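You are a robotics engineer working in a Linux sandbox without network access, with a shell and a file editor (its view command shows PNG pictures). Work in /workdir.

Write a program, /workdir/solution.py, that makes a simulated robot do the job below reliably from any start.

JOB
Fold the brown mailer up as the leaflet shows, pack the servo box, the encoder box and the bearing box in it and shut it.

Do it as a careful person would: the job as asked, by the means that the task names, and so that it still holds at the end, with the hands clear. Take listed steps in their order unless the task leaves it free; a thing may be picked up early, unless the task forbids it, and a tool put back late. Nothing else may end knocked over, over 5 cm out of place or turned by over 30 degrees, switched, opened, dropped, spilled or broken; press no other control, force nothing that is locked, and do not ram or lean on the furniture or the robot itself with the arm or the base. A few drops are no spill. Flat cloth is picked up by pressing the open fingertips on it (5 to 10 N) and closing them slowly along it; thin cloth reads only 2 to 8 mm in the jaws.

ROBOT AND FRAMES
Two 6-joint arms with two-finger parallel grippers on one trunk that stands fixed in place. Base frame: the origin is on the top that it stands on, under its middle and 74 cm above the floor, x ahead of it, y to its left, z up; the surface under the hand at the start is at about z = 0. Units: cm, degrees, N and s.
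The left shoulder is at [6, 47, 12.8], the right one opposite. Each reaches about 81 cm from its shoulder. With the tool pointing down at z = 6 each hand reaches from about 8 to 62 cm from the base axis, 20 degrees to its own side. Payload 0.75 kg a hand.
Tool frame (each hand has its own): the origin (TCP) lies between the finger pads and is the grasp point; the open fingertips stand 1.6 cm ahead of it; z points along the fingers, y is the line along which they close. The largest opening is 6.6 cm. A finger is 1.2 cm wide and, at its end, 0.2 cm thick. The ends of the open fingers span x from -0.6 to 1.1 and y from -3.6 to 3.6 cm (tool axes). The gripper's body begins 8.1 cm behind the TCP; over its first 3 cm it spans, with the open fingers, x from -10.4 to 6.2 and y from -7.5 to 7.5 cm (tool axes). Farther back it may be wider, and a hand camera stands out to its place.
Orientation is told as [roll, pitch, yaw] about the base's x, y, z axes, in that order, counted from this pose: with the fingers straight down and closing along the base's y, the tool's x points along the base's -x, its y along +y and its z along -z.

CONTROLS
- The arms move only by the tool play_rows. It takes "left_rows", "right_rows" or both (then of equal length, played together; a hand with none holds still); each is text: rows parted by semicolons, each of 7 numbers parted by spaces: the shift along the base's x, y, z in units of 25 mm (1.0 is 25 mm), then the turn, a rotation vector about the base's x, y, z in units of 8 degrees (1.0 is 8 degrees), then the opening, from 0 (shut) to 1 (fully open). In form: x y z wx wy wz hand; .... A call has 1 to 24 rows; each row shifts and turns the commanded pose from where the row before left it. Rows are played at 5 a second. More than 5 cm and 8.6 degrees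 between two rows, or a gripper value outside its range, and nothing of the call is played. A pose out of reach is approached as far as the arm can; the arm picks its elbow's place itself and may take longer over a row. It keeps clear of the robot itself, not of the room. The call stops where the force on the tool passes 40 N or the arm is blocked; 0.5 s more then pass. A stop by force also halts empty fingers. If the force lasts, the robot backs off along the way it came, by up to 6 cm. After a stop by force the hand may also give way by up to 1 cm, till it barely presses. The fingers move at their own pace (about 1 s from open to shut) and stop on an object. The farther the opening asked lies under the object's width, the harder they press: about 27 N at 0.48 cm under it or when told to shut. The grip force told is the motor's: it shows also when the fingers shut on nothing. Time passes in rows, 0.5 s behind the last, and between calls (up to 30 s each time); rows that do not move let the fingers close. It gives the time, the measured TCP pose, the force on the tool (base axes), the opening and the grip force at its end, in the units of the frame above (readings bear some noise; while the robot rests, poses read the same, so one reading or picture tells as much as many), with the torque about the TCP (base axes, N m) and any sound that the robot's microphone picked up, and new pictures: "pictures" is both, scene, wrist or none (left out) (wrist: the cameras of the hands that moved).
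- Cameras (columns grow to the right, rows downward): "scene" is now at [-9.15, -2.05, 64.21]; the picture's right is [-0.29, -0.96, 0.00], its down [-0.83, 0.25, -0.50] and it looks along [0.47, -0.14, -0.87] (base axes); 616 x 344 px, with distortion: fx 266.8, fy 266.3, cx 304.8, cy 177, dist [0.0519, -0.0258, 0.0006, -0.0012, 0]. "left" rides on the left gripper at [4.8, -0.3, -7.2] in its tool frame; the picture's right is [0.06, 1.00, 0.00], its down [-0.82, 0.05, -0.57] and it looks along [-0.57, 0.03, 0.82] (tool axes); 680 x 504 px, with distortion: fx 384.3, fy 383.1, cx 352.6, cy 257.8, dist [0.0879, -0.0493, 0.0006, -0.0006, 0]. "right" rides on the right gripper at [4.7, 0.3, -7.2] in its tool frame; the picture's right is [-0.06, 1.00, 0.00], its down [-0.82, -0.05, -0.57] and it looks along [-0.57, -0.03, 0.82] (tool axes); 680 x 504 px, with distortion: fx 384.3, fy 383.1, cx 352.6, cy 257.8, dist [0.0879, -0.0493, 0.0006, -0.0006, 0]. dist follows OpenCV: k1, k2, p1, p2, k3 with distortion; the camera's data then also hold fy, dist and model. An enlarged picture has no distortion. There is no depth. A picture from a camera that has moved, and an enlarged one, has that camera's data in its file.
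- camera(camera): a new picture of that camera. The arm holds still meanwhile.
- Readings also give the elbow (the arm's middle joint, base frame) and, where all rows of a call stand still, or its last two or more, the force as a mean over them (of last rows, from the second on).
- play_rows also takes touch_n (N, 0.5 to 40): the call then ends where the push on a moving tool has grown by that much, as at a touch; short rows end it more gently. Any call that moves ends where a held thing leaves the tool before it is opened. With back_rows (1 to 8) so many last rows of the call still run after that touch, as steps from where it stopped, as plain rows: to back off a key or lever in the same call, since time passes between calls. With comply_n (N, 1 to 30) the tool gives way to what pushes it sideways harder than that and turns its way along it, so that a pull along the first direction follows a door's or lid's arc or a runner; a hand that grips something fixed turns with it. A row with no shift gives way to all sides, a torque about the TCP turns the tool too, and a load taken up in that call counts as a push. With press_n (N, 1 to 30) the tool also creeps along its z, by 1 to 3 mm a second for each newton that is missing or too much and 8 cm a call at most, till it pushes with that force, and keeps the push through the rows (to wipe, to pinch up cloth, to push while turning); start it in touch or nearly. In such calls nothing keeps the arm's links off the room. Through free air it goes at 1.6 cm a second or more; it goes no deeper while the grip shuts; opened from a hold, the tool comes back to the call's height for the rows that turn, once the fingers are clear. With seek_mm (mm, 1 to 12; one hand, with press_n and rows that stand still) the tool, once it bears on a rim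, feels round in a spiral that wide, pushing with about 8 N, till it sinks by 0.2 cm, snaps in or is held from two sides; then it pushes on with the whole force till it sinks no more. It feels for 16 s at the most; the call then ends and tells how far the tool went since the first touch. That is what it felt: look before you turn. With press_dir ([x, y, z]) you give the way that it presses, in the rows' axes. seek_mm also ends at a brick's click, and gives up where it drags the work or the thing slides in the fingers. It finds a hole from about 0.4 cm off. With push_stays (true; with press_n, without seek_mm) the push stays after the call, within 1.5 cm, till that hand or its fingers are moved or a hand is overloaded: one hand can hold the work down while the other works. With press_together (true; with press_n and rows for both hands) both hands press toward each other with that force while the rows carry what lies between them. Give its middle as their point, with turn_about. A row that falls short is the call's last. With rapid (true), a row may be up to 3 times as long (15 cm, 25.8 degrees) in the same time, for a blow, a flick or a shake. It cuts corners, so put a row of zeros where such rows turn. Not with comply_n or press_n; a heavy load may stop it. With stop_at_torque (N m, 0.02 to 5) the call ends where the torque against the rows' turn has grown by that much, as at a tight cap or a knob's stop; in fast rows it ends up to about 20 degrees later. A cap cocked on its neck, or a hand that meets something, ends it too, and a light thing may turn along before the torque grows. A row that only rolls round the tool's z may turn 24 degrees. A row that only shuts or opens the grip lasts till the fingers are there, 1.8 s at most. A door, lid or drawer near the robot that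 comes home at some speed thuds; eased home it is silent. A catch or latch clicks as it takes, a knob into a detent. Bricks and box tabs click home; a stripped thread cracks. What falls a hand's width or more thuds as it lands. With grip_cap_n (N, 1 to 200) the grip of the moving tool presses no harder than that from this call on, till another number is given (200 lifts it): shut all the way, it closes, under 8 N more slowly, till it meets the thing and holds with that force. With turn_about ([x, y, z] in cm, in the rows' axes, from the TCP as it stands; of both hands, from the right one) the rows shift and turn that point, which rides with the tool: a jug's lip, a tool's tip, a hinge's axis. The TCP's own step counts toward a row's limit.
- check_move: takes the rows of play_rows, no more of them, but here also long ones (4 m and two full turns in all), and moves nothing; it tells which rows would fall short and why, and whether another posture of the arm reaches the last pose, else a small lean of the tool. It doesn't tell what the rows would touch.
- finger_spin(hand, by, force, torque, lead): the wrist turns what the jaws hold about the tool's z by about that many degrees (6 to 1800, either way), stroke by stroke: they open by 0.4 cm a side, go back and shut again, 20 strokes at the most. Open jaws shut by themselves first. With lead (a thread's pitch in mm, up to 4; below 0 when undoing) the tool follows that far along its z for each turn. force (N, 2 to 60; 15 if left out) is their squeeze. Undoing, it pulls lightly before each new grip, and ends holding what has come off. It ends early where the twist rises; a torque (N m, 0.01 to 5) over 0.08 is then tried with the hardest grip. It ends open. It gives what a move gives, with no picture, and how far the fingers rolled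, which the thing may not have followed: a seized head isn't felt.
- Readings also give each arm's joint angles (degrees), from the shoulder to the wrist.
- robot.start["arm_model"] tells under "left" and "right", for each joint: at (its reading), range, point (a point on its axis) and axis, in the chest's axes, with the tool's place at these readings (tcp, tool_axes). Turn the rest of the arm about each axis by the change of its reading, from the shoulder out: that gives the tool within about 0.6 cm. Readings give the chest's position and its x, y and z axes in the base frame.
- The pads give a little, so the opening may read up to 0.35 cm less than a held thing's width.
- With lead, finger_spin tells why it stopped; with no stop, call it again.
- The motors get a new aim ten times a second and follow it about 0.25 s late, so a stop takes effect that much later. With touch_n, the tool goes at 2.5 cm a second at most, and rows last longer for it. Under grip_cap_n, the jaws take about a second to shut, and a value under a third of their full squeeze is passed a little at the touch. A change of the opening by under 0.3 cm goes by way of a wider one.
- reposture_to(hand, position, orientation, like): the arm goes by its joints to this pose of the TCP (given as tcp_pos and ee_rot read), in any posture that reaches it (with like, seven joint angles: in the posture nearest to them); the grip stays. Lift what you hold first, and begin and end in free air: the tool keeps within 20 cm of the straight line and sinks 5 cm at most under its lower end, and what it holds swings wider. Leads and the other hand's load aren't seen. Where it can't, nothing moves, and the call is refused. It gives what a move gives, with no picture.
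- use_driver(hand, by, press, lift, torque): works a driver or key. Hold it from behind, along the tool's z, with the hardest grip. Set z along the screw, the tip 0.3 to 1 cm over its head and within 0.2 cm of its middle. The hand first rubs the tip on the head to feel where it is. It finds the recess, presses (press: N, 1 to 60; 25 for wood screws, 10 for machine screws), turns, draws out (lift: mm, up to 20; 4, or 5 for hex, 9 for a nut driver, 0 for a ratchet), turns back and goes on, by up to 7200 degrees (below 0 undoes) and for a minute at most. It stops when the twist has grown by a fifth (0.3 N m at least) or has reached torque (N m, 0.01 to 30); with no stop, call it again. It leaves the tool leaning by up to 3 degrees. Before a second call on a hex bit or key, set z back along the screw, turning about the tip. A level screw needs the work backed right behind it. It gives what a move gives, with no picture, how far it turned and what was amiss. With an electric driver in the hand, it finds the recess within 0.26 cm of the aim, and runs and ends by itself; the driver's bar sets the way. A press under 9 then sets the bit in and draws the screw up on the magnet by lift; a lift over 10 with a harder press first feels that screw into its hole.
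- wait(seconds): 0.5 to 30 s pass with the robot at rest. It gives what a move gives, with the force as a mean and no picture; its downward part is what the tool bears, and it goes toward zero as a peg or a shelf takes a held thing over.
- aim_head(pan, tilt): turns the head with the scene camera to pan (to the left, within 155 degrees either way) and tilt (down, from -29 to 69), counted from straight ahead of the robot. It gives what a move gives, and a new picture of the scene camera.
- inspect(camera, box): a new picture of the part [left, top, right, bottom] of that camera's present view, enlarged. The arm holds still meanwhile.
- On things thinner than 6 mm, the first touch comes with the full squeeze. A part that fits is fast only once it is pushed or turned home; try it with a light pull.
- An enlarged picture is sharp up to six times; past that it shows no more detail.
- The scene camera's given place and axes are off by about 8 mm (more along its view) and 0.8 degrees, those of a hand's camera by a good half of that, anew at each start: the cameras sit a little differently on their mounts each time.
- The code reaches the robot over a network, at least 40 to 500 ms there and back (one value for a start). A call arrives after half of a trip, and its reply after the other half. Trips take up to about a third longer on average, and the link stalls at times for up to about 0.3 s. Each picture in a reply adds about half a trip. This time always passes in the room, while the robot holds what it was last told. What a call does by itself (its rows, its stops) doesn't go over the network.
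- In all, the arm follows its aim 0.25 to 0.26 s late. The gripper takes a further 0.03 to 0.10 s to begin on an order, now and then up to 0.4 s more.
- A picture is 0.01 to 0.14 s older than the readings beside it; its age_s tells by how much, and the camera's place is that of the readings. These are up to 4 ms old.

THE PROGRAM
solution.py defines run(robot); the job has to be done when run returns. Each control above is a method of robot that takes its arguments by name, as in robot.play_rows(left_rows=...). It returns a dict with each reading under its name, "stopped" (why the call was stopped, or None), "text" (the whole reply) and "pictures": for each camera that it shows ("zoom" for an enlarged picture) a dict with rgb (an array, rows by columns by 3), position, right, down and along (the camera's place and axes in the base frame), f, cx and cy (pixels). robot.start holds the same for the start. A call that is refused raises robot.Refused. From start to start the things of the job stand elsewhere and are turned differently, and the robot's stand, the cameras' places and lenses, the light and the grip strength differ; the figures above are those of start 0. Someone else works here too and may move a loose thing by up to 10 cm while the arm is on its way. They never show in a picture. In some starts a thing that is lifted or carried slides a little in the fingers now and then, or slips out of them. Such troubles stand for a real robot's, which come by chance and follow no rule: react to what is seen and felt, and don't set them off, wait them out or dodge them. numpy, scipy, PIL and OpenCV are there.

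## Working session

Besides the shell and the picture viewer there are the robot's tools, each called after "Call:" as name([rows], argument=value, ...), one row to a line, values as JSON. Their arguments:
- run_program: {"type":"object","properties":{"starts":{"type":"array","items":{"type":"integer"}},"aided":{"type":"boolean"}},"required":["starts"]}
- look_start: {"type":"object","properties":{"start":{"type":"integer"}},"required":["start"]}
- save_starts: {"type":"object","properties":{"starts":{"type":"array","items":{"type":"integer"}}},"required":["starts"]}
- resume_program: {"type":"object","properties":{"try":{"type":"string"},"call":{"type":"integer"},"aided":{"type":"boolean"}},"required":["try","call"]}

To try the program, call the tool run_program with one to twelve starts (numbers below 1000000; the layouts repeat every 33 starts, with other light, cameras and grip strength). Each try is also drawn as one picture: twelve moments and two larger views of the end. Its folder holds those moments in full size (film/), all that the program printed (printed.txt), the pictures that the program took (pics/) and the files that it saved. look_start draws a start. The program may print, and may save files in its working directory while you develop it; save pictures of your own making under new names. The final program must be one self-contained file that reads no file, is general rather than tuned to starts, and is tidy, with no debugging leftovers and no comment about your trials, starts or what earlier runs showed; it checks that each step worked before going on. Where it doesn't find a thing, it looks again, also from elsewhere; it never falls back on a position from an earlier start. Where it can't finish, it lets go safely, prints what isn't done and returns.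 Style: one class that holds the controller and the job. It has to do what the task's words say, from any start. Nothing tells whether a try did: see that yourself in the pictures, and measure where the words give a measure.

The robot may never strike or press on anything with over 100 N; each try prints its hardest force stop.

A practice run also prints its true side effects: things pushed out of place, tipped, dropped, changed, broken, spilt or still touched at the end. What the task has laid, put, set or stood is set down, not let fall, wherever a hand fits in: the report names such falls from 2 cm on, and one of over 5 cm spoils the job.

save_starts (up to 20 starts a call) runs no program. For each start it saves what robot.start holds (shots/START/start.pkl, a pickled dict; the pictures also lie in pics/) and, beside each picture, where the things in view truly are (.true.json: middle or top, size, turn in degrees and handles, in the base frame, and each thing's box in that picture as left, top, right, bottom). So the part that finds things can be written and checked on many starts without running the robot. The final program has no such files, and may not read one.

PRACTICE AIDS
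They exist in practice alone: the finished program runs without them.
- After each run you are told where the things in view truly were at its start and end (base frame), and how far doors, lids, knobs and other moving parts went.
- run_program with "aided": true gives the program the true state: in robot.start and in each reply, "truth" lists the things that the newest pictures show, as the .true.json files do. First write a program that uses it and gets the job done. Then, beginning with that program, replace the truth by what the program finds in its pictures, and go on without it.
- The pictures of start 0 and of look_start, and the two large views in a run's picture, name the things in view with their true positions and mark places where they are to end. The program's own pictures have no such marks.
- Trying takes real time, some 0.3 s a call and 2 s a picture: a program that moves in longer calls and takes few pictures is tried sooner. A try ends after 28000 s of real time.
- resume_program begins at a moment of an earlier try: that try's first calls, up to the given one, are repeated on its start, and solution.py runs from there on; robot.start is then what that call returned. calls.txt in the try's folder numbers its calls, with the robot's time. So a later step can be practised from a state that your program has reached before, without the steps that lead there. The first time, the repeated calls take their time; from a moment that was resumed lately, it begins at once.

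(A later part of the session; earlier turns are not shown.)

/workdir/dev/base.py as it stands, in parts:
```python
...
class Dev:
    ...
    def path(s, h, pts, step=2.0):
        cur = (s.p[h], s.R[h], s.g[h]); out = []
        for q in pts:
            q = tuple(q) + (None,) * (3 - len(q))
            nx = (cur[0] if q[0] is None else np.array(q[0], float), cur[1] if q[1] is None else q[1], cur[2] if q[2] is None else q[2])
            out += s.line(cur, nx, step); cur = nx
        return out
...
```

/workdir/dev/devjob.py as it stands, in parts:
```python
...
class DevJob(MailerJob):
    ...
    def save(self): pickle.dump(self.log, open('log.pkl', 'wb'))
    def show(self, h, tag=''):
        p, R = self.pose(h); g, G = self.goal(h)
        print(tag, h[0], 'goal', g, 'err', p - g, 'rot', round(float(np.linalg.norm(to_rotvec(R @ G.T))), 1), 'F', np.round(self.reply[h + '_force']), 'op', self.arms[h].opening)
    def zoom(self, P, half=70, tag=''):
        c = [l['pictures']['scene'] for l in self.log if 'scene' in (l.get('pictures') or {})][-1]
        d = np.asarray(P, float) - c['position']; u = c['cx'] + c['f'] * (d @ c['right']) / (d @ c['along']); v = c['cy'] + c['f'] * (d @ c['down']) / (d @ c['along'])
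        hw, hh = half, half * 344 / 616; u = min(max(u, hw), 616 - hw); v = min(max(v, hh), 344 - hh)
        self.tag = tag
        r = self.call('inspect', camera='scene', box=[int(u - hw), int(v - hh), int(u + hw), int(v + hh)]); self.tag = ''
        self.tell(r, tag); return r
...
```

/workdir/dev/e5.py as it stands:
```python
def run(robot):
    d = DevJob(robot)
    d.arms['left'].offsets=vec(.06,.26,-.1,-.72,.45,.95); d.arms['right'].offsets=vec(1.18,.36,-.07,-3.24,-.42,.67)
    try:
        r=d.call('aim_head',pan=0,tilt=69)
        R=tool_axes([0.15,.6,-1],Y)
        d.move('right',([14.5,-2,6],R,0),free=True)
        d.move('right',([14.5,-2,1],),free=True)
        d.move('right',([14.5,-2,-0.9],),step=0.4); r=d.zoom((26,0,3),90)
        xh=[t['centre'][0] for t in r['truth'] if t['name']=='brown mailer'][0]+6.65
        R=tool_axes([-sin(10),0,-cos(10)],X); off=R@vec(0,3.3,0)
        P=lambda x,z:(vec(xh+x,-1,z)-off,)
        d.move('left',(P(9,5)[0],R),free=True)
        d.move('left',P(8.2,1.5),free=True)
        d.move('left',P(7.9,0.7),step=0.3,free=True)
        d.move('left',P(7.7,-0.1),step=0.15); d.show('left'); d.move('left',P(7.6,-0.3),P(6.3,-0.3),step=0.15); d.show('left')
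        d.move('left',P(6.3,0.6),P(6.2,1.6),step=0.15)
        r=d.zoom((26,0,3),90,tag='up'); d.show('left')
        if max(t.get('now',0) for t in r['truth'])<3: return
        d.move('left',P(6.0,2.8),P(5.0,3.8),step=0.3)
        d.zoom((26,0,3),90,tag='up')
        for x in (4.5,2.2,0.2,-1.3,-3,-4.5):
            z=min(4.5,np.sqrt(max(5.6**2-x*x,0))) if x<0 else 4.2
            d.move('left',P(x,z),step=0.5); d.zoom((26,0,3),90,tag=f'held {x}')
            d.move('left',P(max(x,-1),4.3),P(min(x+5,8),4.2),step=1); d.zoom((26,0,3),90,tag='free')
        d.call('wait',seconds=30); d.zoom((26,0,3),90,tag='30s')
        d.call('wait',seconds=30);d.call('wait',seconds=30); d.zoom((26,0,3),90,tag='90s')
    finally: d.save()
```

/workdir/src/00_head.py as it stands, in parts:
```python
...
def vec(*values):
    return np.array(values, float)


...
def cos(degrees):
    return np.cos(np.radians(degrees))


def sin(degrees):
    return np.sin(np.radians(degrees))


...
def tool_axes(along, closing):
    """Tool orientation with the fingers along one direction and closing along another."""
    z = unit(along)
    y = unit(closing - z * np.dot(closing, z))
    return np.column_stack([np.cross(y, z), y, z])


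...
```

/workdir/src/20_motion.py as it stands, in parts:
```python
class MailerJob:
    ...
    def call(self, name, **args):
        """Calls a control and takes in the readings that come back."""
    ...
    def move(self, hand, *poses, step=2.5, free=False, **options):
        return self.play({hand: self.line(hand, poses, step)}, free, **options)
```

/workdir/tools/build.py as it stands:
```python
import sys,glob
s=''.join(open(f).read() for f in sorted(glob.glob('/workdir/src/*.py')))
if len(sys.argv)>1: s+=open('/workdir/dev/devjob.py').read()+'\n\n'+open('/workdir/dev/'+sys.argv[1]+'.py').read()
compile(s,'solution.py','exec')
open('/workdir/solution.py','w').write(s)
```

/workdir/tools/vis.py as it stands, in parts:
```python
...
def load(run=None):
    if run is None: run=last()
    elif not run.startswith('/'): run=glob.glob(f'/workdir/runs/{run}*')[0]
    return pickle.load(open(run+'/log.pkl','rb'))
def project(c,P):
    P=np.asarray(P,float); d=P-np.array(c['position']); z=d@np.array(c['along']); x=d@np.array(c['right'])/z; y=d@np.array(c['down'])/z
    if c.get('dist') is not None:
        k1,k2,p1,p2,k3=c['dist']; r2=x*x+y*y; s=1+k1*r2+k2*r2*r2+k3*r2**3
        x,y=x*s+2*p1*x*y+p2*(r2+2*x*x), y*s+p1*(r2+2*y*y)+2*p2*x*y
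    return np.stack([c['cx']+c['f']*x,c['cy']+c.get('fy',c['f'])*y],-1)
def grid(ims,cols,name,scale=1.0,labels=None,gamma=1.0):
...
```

Call:
run_program(starts=[1], aided=true)

```text
start 1: the program ran to its end; ended at 23 s after 12 calls; force stops 0; side effects: spares is still touched; picture: runs/016_start1/film.png
truly, at the start (base frame, cm): brown mailer middle [19.6, -4.1, 0.2], turned 90.0 degrees; servo box middle [28.1, -50.8, 0.9], turned 49.0 degrees; brown mailer inside top [19.2, -4.2, 0.3], turned 90.0 degrees; encoder box middle [31.8, 18.3, 0.8], turned 112.0 degrees; bearing box middle [1.8, 20.1, 0.8], turned 39.0 degrees; brown mailer right front ear middle [29.6, 9.4, 0.2], turned to -0.0 degrees (shut 90.0, open 0.0); brown mailer right outer wall middle [19.4, 10.4, 0.2], turned to -0.0 degrees (shut 90.0, open 0.0); brown mailer front wall middle [29.8, -4.1, 0.2], turned to 0.0 degrees (shut 90.0, open 0.0); brown mailer right wall top middle [19.4, 14.3, 0.2], turned to 0.0 degrees (shut 90.0, open 0.0); brown mailer left front ear middle [29.8, -17.6, 0.2], turned to -0.0 degrees (shut 90.0, open 0.0); brown mailer right inner wall middle [19.4, 18.3, 0.2], turned to 0.0 degrees (shut 90.0, open 0.0); brown mailer left inner wall middle [19.7, -26.6, 0.2], turned to 0.0 degrees (shut 90.0, open 0.0); brown mailer left wall top middle [19.7, -22.6, 0.2], turned to 0.0 degrees (shut 90.0, open 0.0); brown mailer left outer wall middle [19.7, -18.6, 0.2], turned to 0.0 degrees (shut 90.0, open 0.0); brown mailer right back ear middle [9.3, 9.3, 0.2], turned to 0.0 degrees (shut 90.0, open 0.0); brown mailer back wall middle [9.2, -4.2, 0.2], turned to -0.0 degrees (shut 90.0, open 0.0)
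truly, at the end (base frame, cm): brown mailer middle [19.8, -3.4, 0.2], turned 91.0 degrees; encoder box middle [31.8, 18.3, 0.8], turned 112.0 degrees; bearing box middle [1.8, 20.1, 0.8], turned 39.0 degrees; brown mailer front wall middle [30.0, -3.2, 0.2], turned to 0.8 degrees (shut 90.0, open 0.0); brown mailer back wall middle [9.5, -3.5, 0.2], turned to 0.0 degrees (shut 90.0, open 0.0); brown mailer right front ear middle [29.7, 10.3, 0.2], turned to -0.0 degrees (shut 90.0, open 0.0); brown mailer right back ear middle [9.4, 10.0, 0.2], turned to 0.0 degrees (shut 90.0, open 0.0); brown mailer right outer wall middle [19.5, 11.1, 0.2], turned to 0.0 degrees (shut 90.0, open 0.0); brown mailer lid middle [-0.7, -3.7, 0.2], turned to -0.0 degrees (shut 90.0, open 0.0); brown mailer left back ear middle [9.8, -17.0, 0.2], turned to 0.1 degrees (shut 90.0, open 0.0); brown mailer left front ear middle [30.2, -16.7, 0.2], turned to -0.0 degrees (shut 90.0, open 0.0); brown mailer left outer wall middle [20.0, -17.9, 0.2], turned to 0.1 degrees (shut 90.0, open 0.0); brown mailer right wall top middle [19.5, 15.1, 0.2], turned to -0.0 degrees (shut 90.0, open 0.0); brown mailer right lid wing middle [-1.0, 8.7, 0.2], turned to 0.0 degrees (shut 90.0, open 0.0); brown mailer left lid wing middle [-0.5, -16.2, 0.2], turned to 0.0 degrees (shut 90.0, open 0.0); brown mailer left wall top middle [20.1, -21.8, 0.2], turned to -0.0 degrees (shut 90.0, open 0.0)
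truly, parts that move: brown mailer right front ear turns from 90 (shut) to 0 (open) degrees: -0 at the start, -0 to -0 on the way, -0 at the end; brown mailer right outer wall turns from 90 (shut) to 0 (open) degrees: -0 at the start, -0 to -0 on the way, 0 at the end; brown mailer front wall turns from 90 (shut) to 0 (open) degrees: 0 at the start, 0 to 0.8 on the way, 0.8 at the end; brown mailer right wall top turns from 90 (shut) to 0 (open) degrees: 0 at the start, 0 to 0 on the way, -0 at the end; brown mailer left front ear turns from 90 (shut) to 0 (open) degrees: -0 at the start, -0 to -0 on the way, -0 at the end; brown mailer right inner wall turns from 90 (shut) to 0 (open) degrees: 0 at the start, 0 to 0 on the way, 0 at the end; brown mailer left inner wall turns from 90 (shut) to 0 (open) degrees: 0 at the start, 0 to 0 on the way, 0 at the end; brown mailer left wall top turns from 90 (shut) to 0 (open) degrees: 0 at the start, 0 to 0 on the way, -0 at the end
  #5   ([19.9, -3.5, 0.2], 90.0, 0)
 l goal [31.   -1.    0.47] err [0.03 0.05 0.08] rot 0.5 F [ 6. -6. 12.] op 6.57
 l goal [29.6  -1.    0.27] err [ 0.81 -0.07  0.37] rot 1.3 F [ 21. -28.  -3.] op 6.62
  #12 up front=1 ([19.8, -3.4, 0.2], 91.0, 0)
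 l goal [29.5  -1.    2.17] err [-0.03 -0.1   0.3 ] rot 0.5 F [ 6. -7. -6.] op 6.62
```

```bash
cd /workdir; python3 - <<'EOF'
s=open('dev/e5.py').read()
s=s.replace("P(7.6,-0.3),P(6.3,-0.3)","P(7.6,-0.3),P(6.3,-0.3),P(5.5,-0.3)").replace("d.move('left',P(6.3,0.6),P(6.2,1.6),step=0.15)","d.move('left',P(5.5,0.4),step=0.15); d.show('left'); d.zoom((30,0,0),50,tag='up0'); d.move('left',P(5.5,0.8),step=0.15); d.show('left'); d.zoom((30,0,0),50,tag='up1'); d.move('left',P(5.7,1.6),step=0.15)")
open('dev/e5.py','w').write(s)
EOF
python3 tools/build.py e5
```

```text
(no output)
```

Call:
run_program(starts=[1], aided=true)

```text
start 1: the program ran to its end; ended at 26 s after 16 calls; force stops 0; side effects: spares is still touched; picture: runs/017_start1/film.png
truly, at the start (base frame, cm): brown mailer middle [19.6, -4.1, 0.2], turned 90.0 degrees; servo box middle [28.1, -50.8, 0.9], turned 49.0 degrees; brown mailer inside top [19.2, -4.2, 0.3], turned 90.0 degrees; encoder box middle [31.8, 18.3, 0.8], turned 112.0 degrees; bearing box middle [1.8, 20.1, 0.8], turned 39.0 degrees; brown mailer right front ear middle [29.6, 9.4, 0.2], turned to -0.0 degrees (shut 90.0, open 0.0); brown mailer right outer wall middle [19.4, 10.4, 0.2], turned to -0.0 degrees (shut 90.0, open 0.0); brown mailer front wall middle [29.8, -4.1, 0.2], turned to 0.0 degrees (shut 90.0, open 0.0); brown mailer right wall top middle [19.4, 14.3, 0.2], turned to 0.0 degrees (shut 90.0, open 0.0); brown mailer left front ear middle [29.8, -17.6, 0.2], turned to -0.0 degrees (shut 90.0, open 0.0); brown mailer right inner wall middle [19.4, 18.3, 0.2], turned to 0.0 degrees (shut 90.0, open 0.0); brown mailer left inner wall middle [19.7, -26.6, 0.2], turned to 0.0 degrees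 (shut 90.0, open 0.0); brown mailer left wall top middle [19.7, -22.6, 0.2], turned to 0.0 degrees (shut 90.0, open 0.0); brown mailer left outer wall middle [19.7, -18.6, 0.2], turned to 0.0 degrees (shut 90.0, open 0.0); brown mailer right back ear middle [9.3, 9.3, 0.2], turned to 0.0 degrees (shut 90.0, open 0.0); brown mailer back wall middle [9.2, -4.2, 0.2], turned to -0.0 degrees (shut 90.0, open 0.0)
truly, at the end (base frame, cm): brown mailer middle [19.6, -3.2, 0.2], turned 92.0 degrees; encoder box middle [31.8, 18.3, 0.8], turned 112.0 degrees; bearing box middle [1.8, 20.1, 0.8], turned 39.0 degrees; brown mailer front wall middle [29.8, -2.9, 0.2], turned to 0.1 degrees (shut 90.0, open 0.0); brown mailer back wall middle [9.3, -3.6, 0.2], turned to 0.0 degrees (shut 90.0, open 0.0); brown mailer right front ear middle [29.3, 10.6, 0.2], turned to -0.0 degrees (shut 90.0, open 0.0); brown mailer right back ear middle [9.0, 10.0, 0.2], turned to 0.0 degrees (shut 90.0, open 0.0); brown mailer right outer wall middle [19.1, 11.3, 0.2], turned to 0.2 degrees (shut 90.0, open 0.0); brown mailer lid middle [-0.9, -3.9, 0.2], turned to -0.0 degrees (shut 90.0, open 0.0); brown mailer left front ear middle [30.2, -16.4, 0.2], turned to -0.0 degrees (shut 90.0, open 0.0); brown mailer left back ear middle [9.8, -17.1, 0.2], turned to 0.0 degrees (shut 90.0, open 0.0); brown mailer left outer wall middle [20.0, -17.7, 0.2], turned to 0.2 degrees (shut 90.0, open 0.0); brown mailer right wall top middle [19.0, 15.2, 0.2], turned to -0.0 degrees (shut 90.0, open 0.0); brown mailer right lid wing middle [-1.3, 8.6, 0.2], turned to 0.0 degrees (shut 90.0, open 0.0); brown mailer left lid wing middle [-0.5, -16.3, 0.2], turned to 0.0 degrees (shut 90.0, open 0.0);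 brown mailer left wall top middle [20.1, -21.7, 0.2], turned to -0.0 degrees (shut 90.0, open 0.0)
truly, parts that move: brown mailer right front ear turns from 90 (shut) to 0 (open) degrees: -0 at the start, -0 to -0 on the way, -0 at the end; brown mailer right outer wall turns from 90 (shut) to 0 (open) degrees: -0 at the start, -0 to 0.2 on the way, 0.2 at the end; brown mailer front wall turns from 90 (shut) to 0 (open) degrees: 0 at the start, 0 to 5.1 on the way, 0.1 at the end; brown mailer right wall top turns from 90 (shut) to 0 (open) degrees: 0 at the start, 0 to 0 on the way, -0 at the end; brown mailer left front ear turns from 90 (shut) to 0 (open) degrees: -0 at the start, -0 to -0 on the way, -0 at the end; brown mailer right inner wall turns from 90 (shut) to 0 (open) degrees: 0 at the start, 0 to 0 on the way, 0 at the end; brown mailer left inner wall turns from 90 (shut) to 0 (open) degrees: 0 at the start, 0 to 0 on the way, 0 at the end; brown mailer left wall top turns from 90 (shut) to 0 (open) degrees: 0 at the start, 0 to 0 on the way, -0 at the end
  #5   ([19.8, -3.5, 0.2], 90.0, 0)
 l goal [30.9  -1.    0.47] err [-0.01 -0.1   0.06] rot 0.2 F [ 10. -15.  12.] op 6.55
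 l goal [28.7  -1.    0.27] err [1.45 0.23 0.41] rot 1.8 F [ 24. -26.  -2.] op 6.59
 l goal [28.7  -1.    0.97] err [1.32 0.42 0.24] rot 1.5 F [  7.   3. -10.] op 6.59
  #12 up0 front=4 back=1 ([19.6, -3.2, 0.2], 92.0, 1)
 l goal [28.7  -1.    1.37] err [1.32 0.42 0.27] rot 1.4 F [10. -2. -8.] op 6.59
  #14 up1 front=5 back=1 ([19.6, -3.2, 0.3], 92.0, 1)
  #16 up  ([19.6, -3.2, 0.2], 92.0, 0)
 l goal [28.9  -1.    2.17] err [ 0.34 -0.07  0.43] rot 0.9 F [ 5. -9. -7.] op 6.59
```

```bash
cd /workdir
cat > /tmp/a.py <<'EOF'
import sys; sys.path.insert(0,'/workdir/tools')
from vis import *
ims=[]
S=3.4
xs=np.arange(50,-28,-1/S); ys=np.arange(66,-66,-1/S)
xx,yy=np.meshgrid(xs,ys,indexing='ij'); P=np.stack([xx,yy,0*xx],-1)
for i in (1,3,4,5,7,8,11,13,15):
    c=pickle.load(open(f'shots/{i}/start.pkl','rb'))['pictures']['scene']
    uv=project(c,P).astype(np.float32); im=cv2.remap(c['rgb'],uv[...,0],uv[...,1],cv2.INTER_LINEAR)
    for x in range(-20,50,10): r=int((50-x)*S); im[r,::6]=(255,255,0) if x else (255,0,0)
    for y in range(-60,66,10): r=int((66-y)*S); im[::6,r]=(255,255,0) if y else (255,0,0)
    ims.append(im)
grid(ims,3,'a',labels=[1,3,4,5,7,8,11,13,15],gamma=0.7)
EOF
python3 /tmp/a.py
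```

```text
(no output)
```

View /workdir/view/a.png

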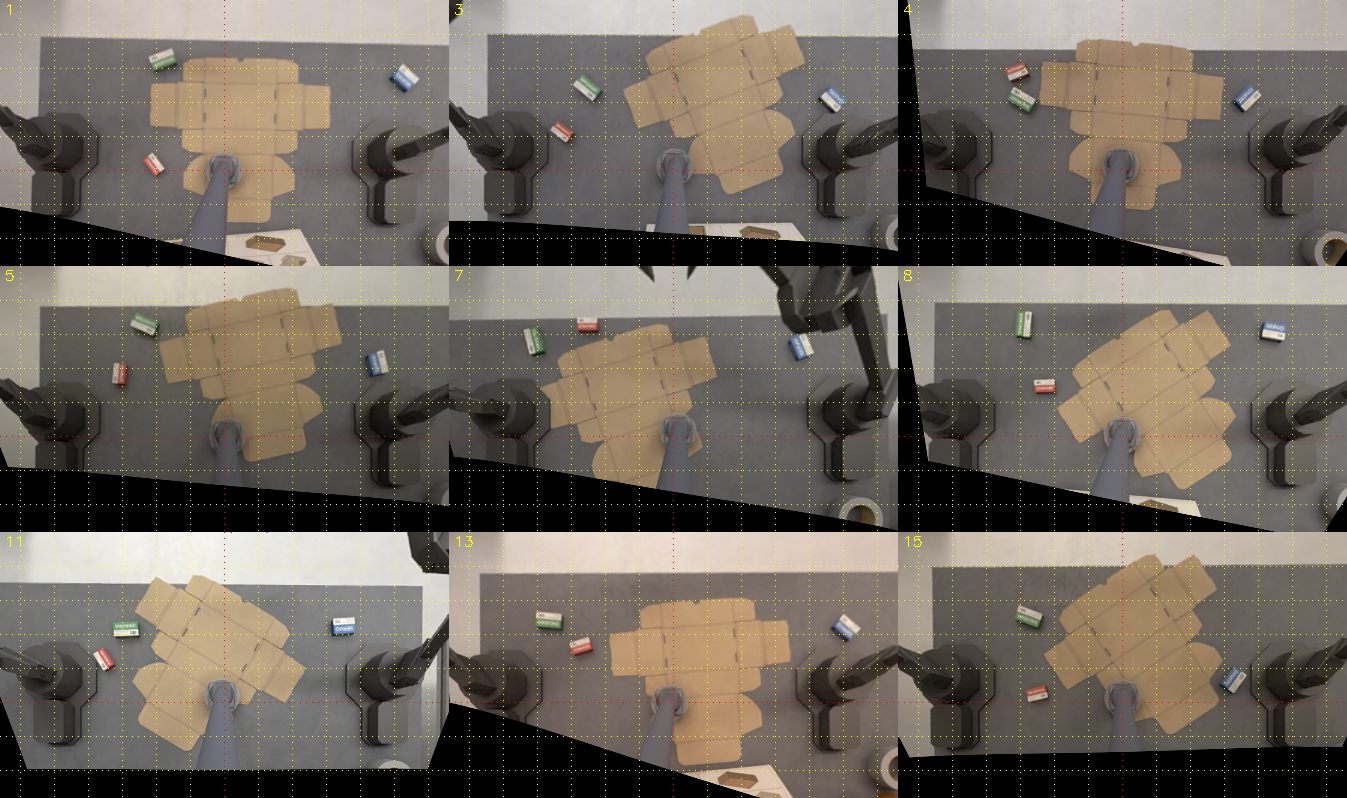

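```bash
cd /workdir; cat > dev/e6.py <<'EOF'
def run(robot):
    d = DevJob(robot)
    d.arms['left'].offsets=vec(.06,.26,-.1,-.72,.45,.95); d.arms['right'].offsets=vec(1.18,.36,-.07,-3.24,-.42,.67)
    try:
        r=d.call('aim_head',pan=0,tilt=69)
        R=tool_axes([0.15,.6,-1],Y)
        d.move('right',([12,-5,6],R,0),free=True)
        d.move('right',([12,-5,1],),free=True)
        d.move('right',([12,-5,-0.5],),step=0.4)
        d.move('right',([21,-3,-0.5],),step=0.6); d.show('right'); r=d.zoom((30,0,3),90)
        d.move('right',([21,-3,3],),free=True); d.move('right',([26,-3,3],),([26,-3,1],),free=True); d.move('right',([26,-3,-0.7],),step=0.4)
        d.move('left',([20,28,16],tool_axes([-1,-1.5,-1.0],[1,-.6,0])),free=True); d.tag='mast'; d.call('camera',camera='left')
        r=d.zoom((30,0,3),90)
        xh=[t['centre'][0] for t in r['truth'] if t['name']=='brown mailer'][0]+6.65
        R=tool_axes([-0.75,-0.6,-0.8],[1,0,-1])
        P=lambda x,z:(vec(xh+x,5,z),)
        d.move('left',(P(9,8)[0],R,0),free=True)
        d.move('left',P(8.5,0),P(7.8,-1.8),free=True)
        d.move('left',P(6.2,-1.6),P(6,1.0),step=0.4)
        d.zoom((35,0,3),90,tag='up')
        A=lambda a,r=5.6,o=0.5:P(r*cos(a)+o*sin(a),r*sin(a)-o*cos(a))
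        last=10
        for a in (20,35,55,75,90,105,120,135,150):
            d.move('left',*[A(b) for b in np.arange(last,a+1,5)],step=0.6); d.show('left'); d.zoom((35,0,3),90,tag=f'held {a}')
            last=max(a-55,-5)
            d.move('left',*[A(b) for b in np.arange(a,last-1,-5)],step=0.6); d.zoom((35,0,3),90,tag='free')
        d.call('wait',seconds=30); d.zoom((35,0,3),90,tag='30s')
        d.call('wait',seconds=30);d.call('wait',seconds=30); d.zoom((35,0,3),90,tag='90s')
    finally: d.save()
EOF
python3 tools/build.py e6
```

```text
(no output)
```

Call:
run_program(starts=[1], aided=true)

```text
start 1: the program ran to its end; ended at 178 s after 58 calls; force stops 1, the hardest at 40 N; side effects: spares is still touched; picture: runs/018_start1/film.png
truly, at the start (base frame, cm): brown mailer middle [19.6, -4.1, 0.2], turned 90.0 degrees; servo box middle [28.1, -50.8, 0.9], turned 49.0 degrees; brown mailer inside top [19.2, -4.2, 0.3], turned 90.0 degrees; encoder box middle [31.8, 18.3, 0.8], turned 112.0 degrees; bearing box middle [1.8, 20.1, 0.8], turned 39.0 degrees; brown mailer right front ear middle [29.6, 9.4, 0.2], turned to -0.0 degrees (shut 90.0, open 0.0); brown mailer right outer wall middle [19.4, 10.4, 0.2], turned to -0.0 degrees (shut 90.0, open 0.0); brown mailer front wall middle [29.8, -4.1, 0.2], turned to 0.0 degrees (shut 90.0, open 0.0); brown mailer right wall top middle [19.4, 14.3, 0.2], turned to 0.0 degrees (shut 90.0, open 0.0); brown mailer left front ear middle [29.8, -17.6, 0.2], turned to -0.0 degrees (shut 90.0, open 0.0); brown mailer right inner wall middle [19.4, 18.3, 0.2], turned to 0.0 degrees (shut 90.0, open 0.0); brown mailer left inner wall middle [19.7, -26.6, 0.2], turned to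 0.0 degrees (shut 90.0, open 0.0); brown mailer left wall top middle [19.7, -22.6, 0.2], turned to 0.0 degrees (shut 90.0, open 0.0); brown mailer left outer wall middle [19.7, -18.6, 0.2], turned to 0.0 degrees (shut 90.0, open 0.0); brown mailer right back ear middle [9.3, 9.3, 0.2], turned to 0.0 degrees (shut 90.0, open 0.0); brown mailer back wall middle [9.2, -4.2, 0.2], turned to -0.0 degrees (shut 90.0, open 0.0)
truly, at the end (base frame, cm): brown mailer middle [28.5, -0.9, 0.2], turned 91.0 degrees; servo box middle [28.1, -50.8, 0.9], turned 49.0 degrees; brown mailer inside top [28.1, -0.9, 0.3], turned 91.0 degrees; encoder box middle [36.6, 19.7, 0.8], turned 98.0 degrees; bearing box middle [1.8, 20.1, 0.8], turned 39.0 degrees; brown mailer back wall middle [18.2, -1.2, 0.2], turned to 0.2 degrees (shut 90.0, open 0.0); brown mailer front wall middle [38.8, -0.6, 0.2], turned to -0.7 degrees (shut 90.0, open 0.0); brown mailer right front ear middle [38.4, 12.9, 0.2], turned to 0.2 degrees (shut 90.0, open 0.0); brown mailer left outer wall middle [28.9, -15.4, 0.2], turned to 0.0 degrees (shut 90.0, open 0.0); brown mailer left back ear middle [18.7, -14.7, 0.2], turned to 0.1 degrees (shut 90.0, open 0.0); brown mailer right outer wall middle [28.2, 13.6, 0.2], turned to 0.0 degrees (shut 90.0, open 0.0); brown mailer left wall top middle [29.0, -19.4, 0.2], turned to -0.0 degrees (shut 90.0, open 0.0); brown mailer right wall top middle [28.1, 17.6, 0.2], turned to -0.0 degrees (shut 90.0, open 0.0); brown mailer left front ear middle [39.0, -14.2, 0.2], turned to -0.0 degrees (shut 90.0, open 0.0); brown mailer right back ear middle [18.0, 12.3, 0.2], turned to 0.0 degrees (shut 90.0, open 0.0); brown mailer lid middle [8.1, -1.4, 0.2], turned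 to -0.0 degrees (shut 90.0, open 0.0)
truly, parts that move: brown mailer right front ear turns from 90 (shut) to 0 (open) degrees: -0 at the start, -0 to 0.2 on the way, 0.2 at the end; brown mailer right outer wall turns from 90 (shut) to 0 (open) degrees: -0 at the start, -0 to 0.1 on the way, 0 at the end; brown mailer front wall turns from 90 (shut) to 0 (open) degrees: 0 at the start, -1 to 0 on the way, -0.7 at the end; brown mailer right wall top turns from 90 (shut) to 0 (open) degrees: 0 at the start, 0 to 0 on the way, -0 at the end; brown mailer left front ear turns from 90 (shut) to 0 (open) degrees: -0 at the start, -0 to -0 on the way, -0 at the end; brown mailer right inner wall turns from 90 (shut) to 0 (open) degrees: 0 at the start, 0 to 0 on the way, -0 at the end; brown mailer left inner wall turns from 90 (shut) to 0 (open) degrees: 0 at the start, 0 to 0 on the way, -0 at the end; brown mailer left wall top turns from 90 (shut) to 0 (open) degrees: 0 at the start, 0 to 0 on the way, -0 at the end
 r goal [21.  -3.  -0.5] err [-0.27  0.74  1.1 ] rot 1.5 F [-8. -8. 12.] op 0.0
  #6   ([28.1, -1.3, 0.2], 91.0, 0)
  #13   ([28.5, -0.9, 0.2], 91.0, 0)
STOP 16 stopped in row 1 (left hand): the force on the tool passed its limit at 40 N (the readings are 
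  #17 up  ([28.5, -0.9, 0.2], 91.0, 0)
 l goal [40.58  5.    1.45] err [ 0.57 -0.29  1.95] rot 2.4 F [ 27. -17.  -5.] op 0.02
  #19 held 20  ([28.5, -0.9, 0.2], 91.0, 0)
  #21 free  ([28.5, -0.9, 0.2], 91.0, 0)
 l goal [40.02  5.    2.8 ] err [ 0.58 -0.33  1.93] rot 2.4 F [ 27. -17.  -3.] op 0.02
  #23 held 35  ([28.5, -0.9, 0.2], 91.0, 0)
  #25 free  ([28.5, -0.9, 0.2], 91.0, 0)
 l goal [38.77  5.    4.3 ] err [ 0.56 -0.41  1.87] rot 2.5 F [ 25. -17.  -3.] op 0.02
  #27 held 55 front=-1 ([28.5, -0.9, 0.2], 91.0, 0)
  #29 free front=-1 ([28.5, -0.9, 0.2], 91.0, 0)
 l goal [37.08  5.    5.28] err [ 0.44 -0.36  1.93] rot 2.5 F [ 24. -16.  -2.] op 0.02
  #31 held 75 front=-1 ([28.5, -0.9, 0.2], 91.0, 0)
  #33 free front=-1 ([28.5, -0.9, 0.2], 91.0, 0)
 l goal [35.65  5.    5.6 ] err [ 0.51 -0.31  1.94] rot 2.8 F [ 22. -14.  -4.] op 0.02
  #35 held 90 front=-1 ([28.5, -0.9, 0.2], 91.0, 0)
  #37 free front=-1 ([28.5, -0.9, 0.2], 91.0, 0)
 l goal [34.18  5.    5.54] err [ 0.42 -0.41  1.79] rot 2.6 F [ 21. -15.  -4.] op 0.02
  #39 held 105 front=-1 ([28.5, -0.9, 0.2], 91.0, 0)
  #41 free front=-1 ([28.5, -0.9, 0.2], 91.0, 0)
 l goal [32.78  5.    5.1 ] err [ 0.49 -0.44  1.87] rot 2.4 F [ 19. -14.  -4.] op 0.02
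  #43 held 120 front=-1 ([28.5, -0.9, 0.2], 91.0, 0)
  #45 free front=-1 ([28.5, -0.9, 0.2], 91.0, 0)
 l goal [31.54  5.    4.31] err [ 0.55 -0.38  1.89] rot 2.5 F [ 19. -14.  -4.] op 0.02
  #47 held 135 front=-1 ([28.5, -0.9, 0.2], 91.0, 0)
  #49 free front=-1 ([28.5, -0.9, 0.2], 91.0, 0)
 l goal [30.55  5.    3.23] err [ 0.49 -0.47  1.84] rot 2.6 F [ 18. -14.  -5.] op 0.02
  #51 held 150 front=-1 ([28.5, -0.9, 0.2], 91.0, 0)
  #53 free front=-1 ([28.5, -0.9, 0.2], 91.0, 0)
  #55 30s front=-1 ([28.5, -0.9, 0.2], 91.0, 0)
  #58 90s front=-1 ([28.5, -0.9, 0.2], 91.0, 0)
```

```bash
cd /workdir; ls; ls src dev tools runs
```

```text
dev
pics
runs
shots
solution.py
src
start0
tools
view
dev:
base.py
devjob.py
e1.py
e2.py
e3.py
e4.py
e5.py
e6.py
kin.py
model.py

runs:
002_start1
003_start1
004_start1
006_start3
007_start1
008_start1
009_start1
010_start1
010_start17
011_start1
012_start1
013_start1
014_start1
015_start1
016_start1
017_start1
018_start1

src:
00_head.py
20_motion.py

tools:
build.py
calfit.py
camfit.py
fitarm.py
geo.py
leaf.py
vis.py
```

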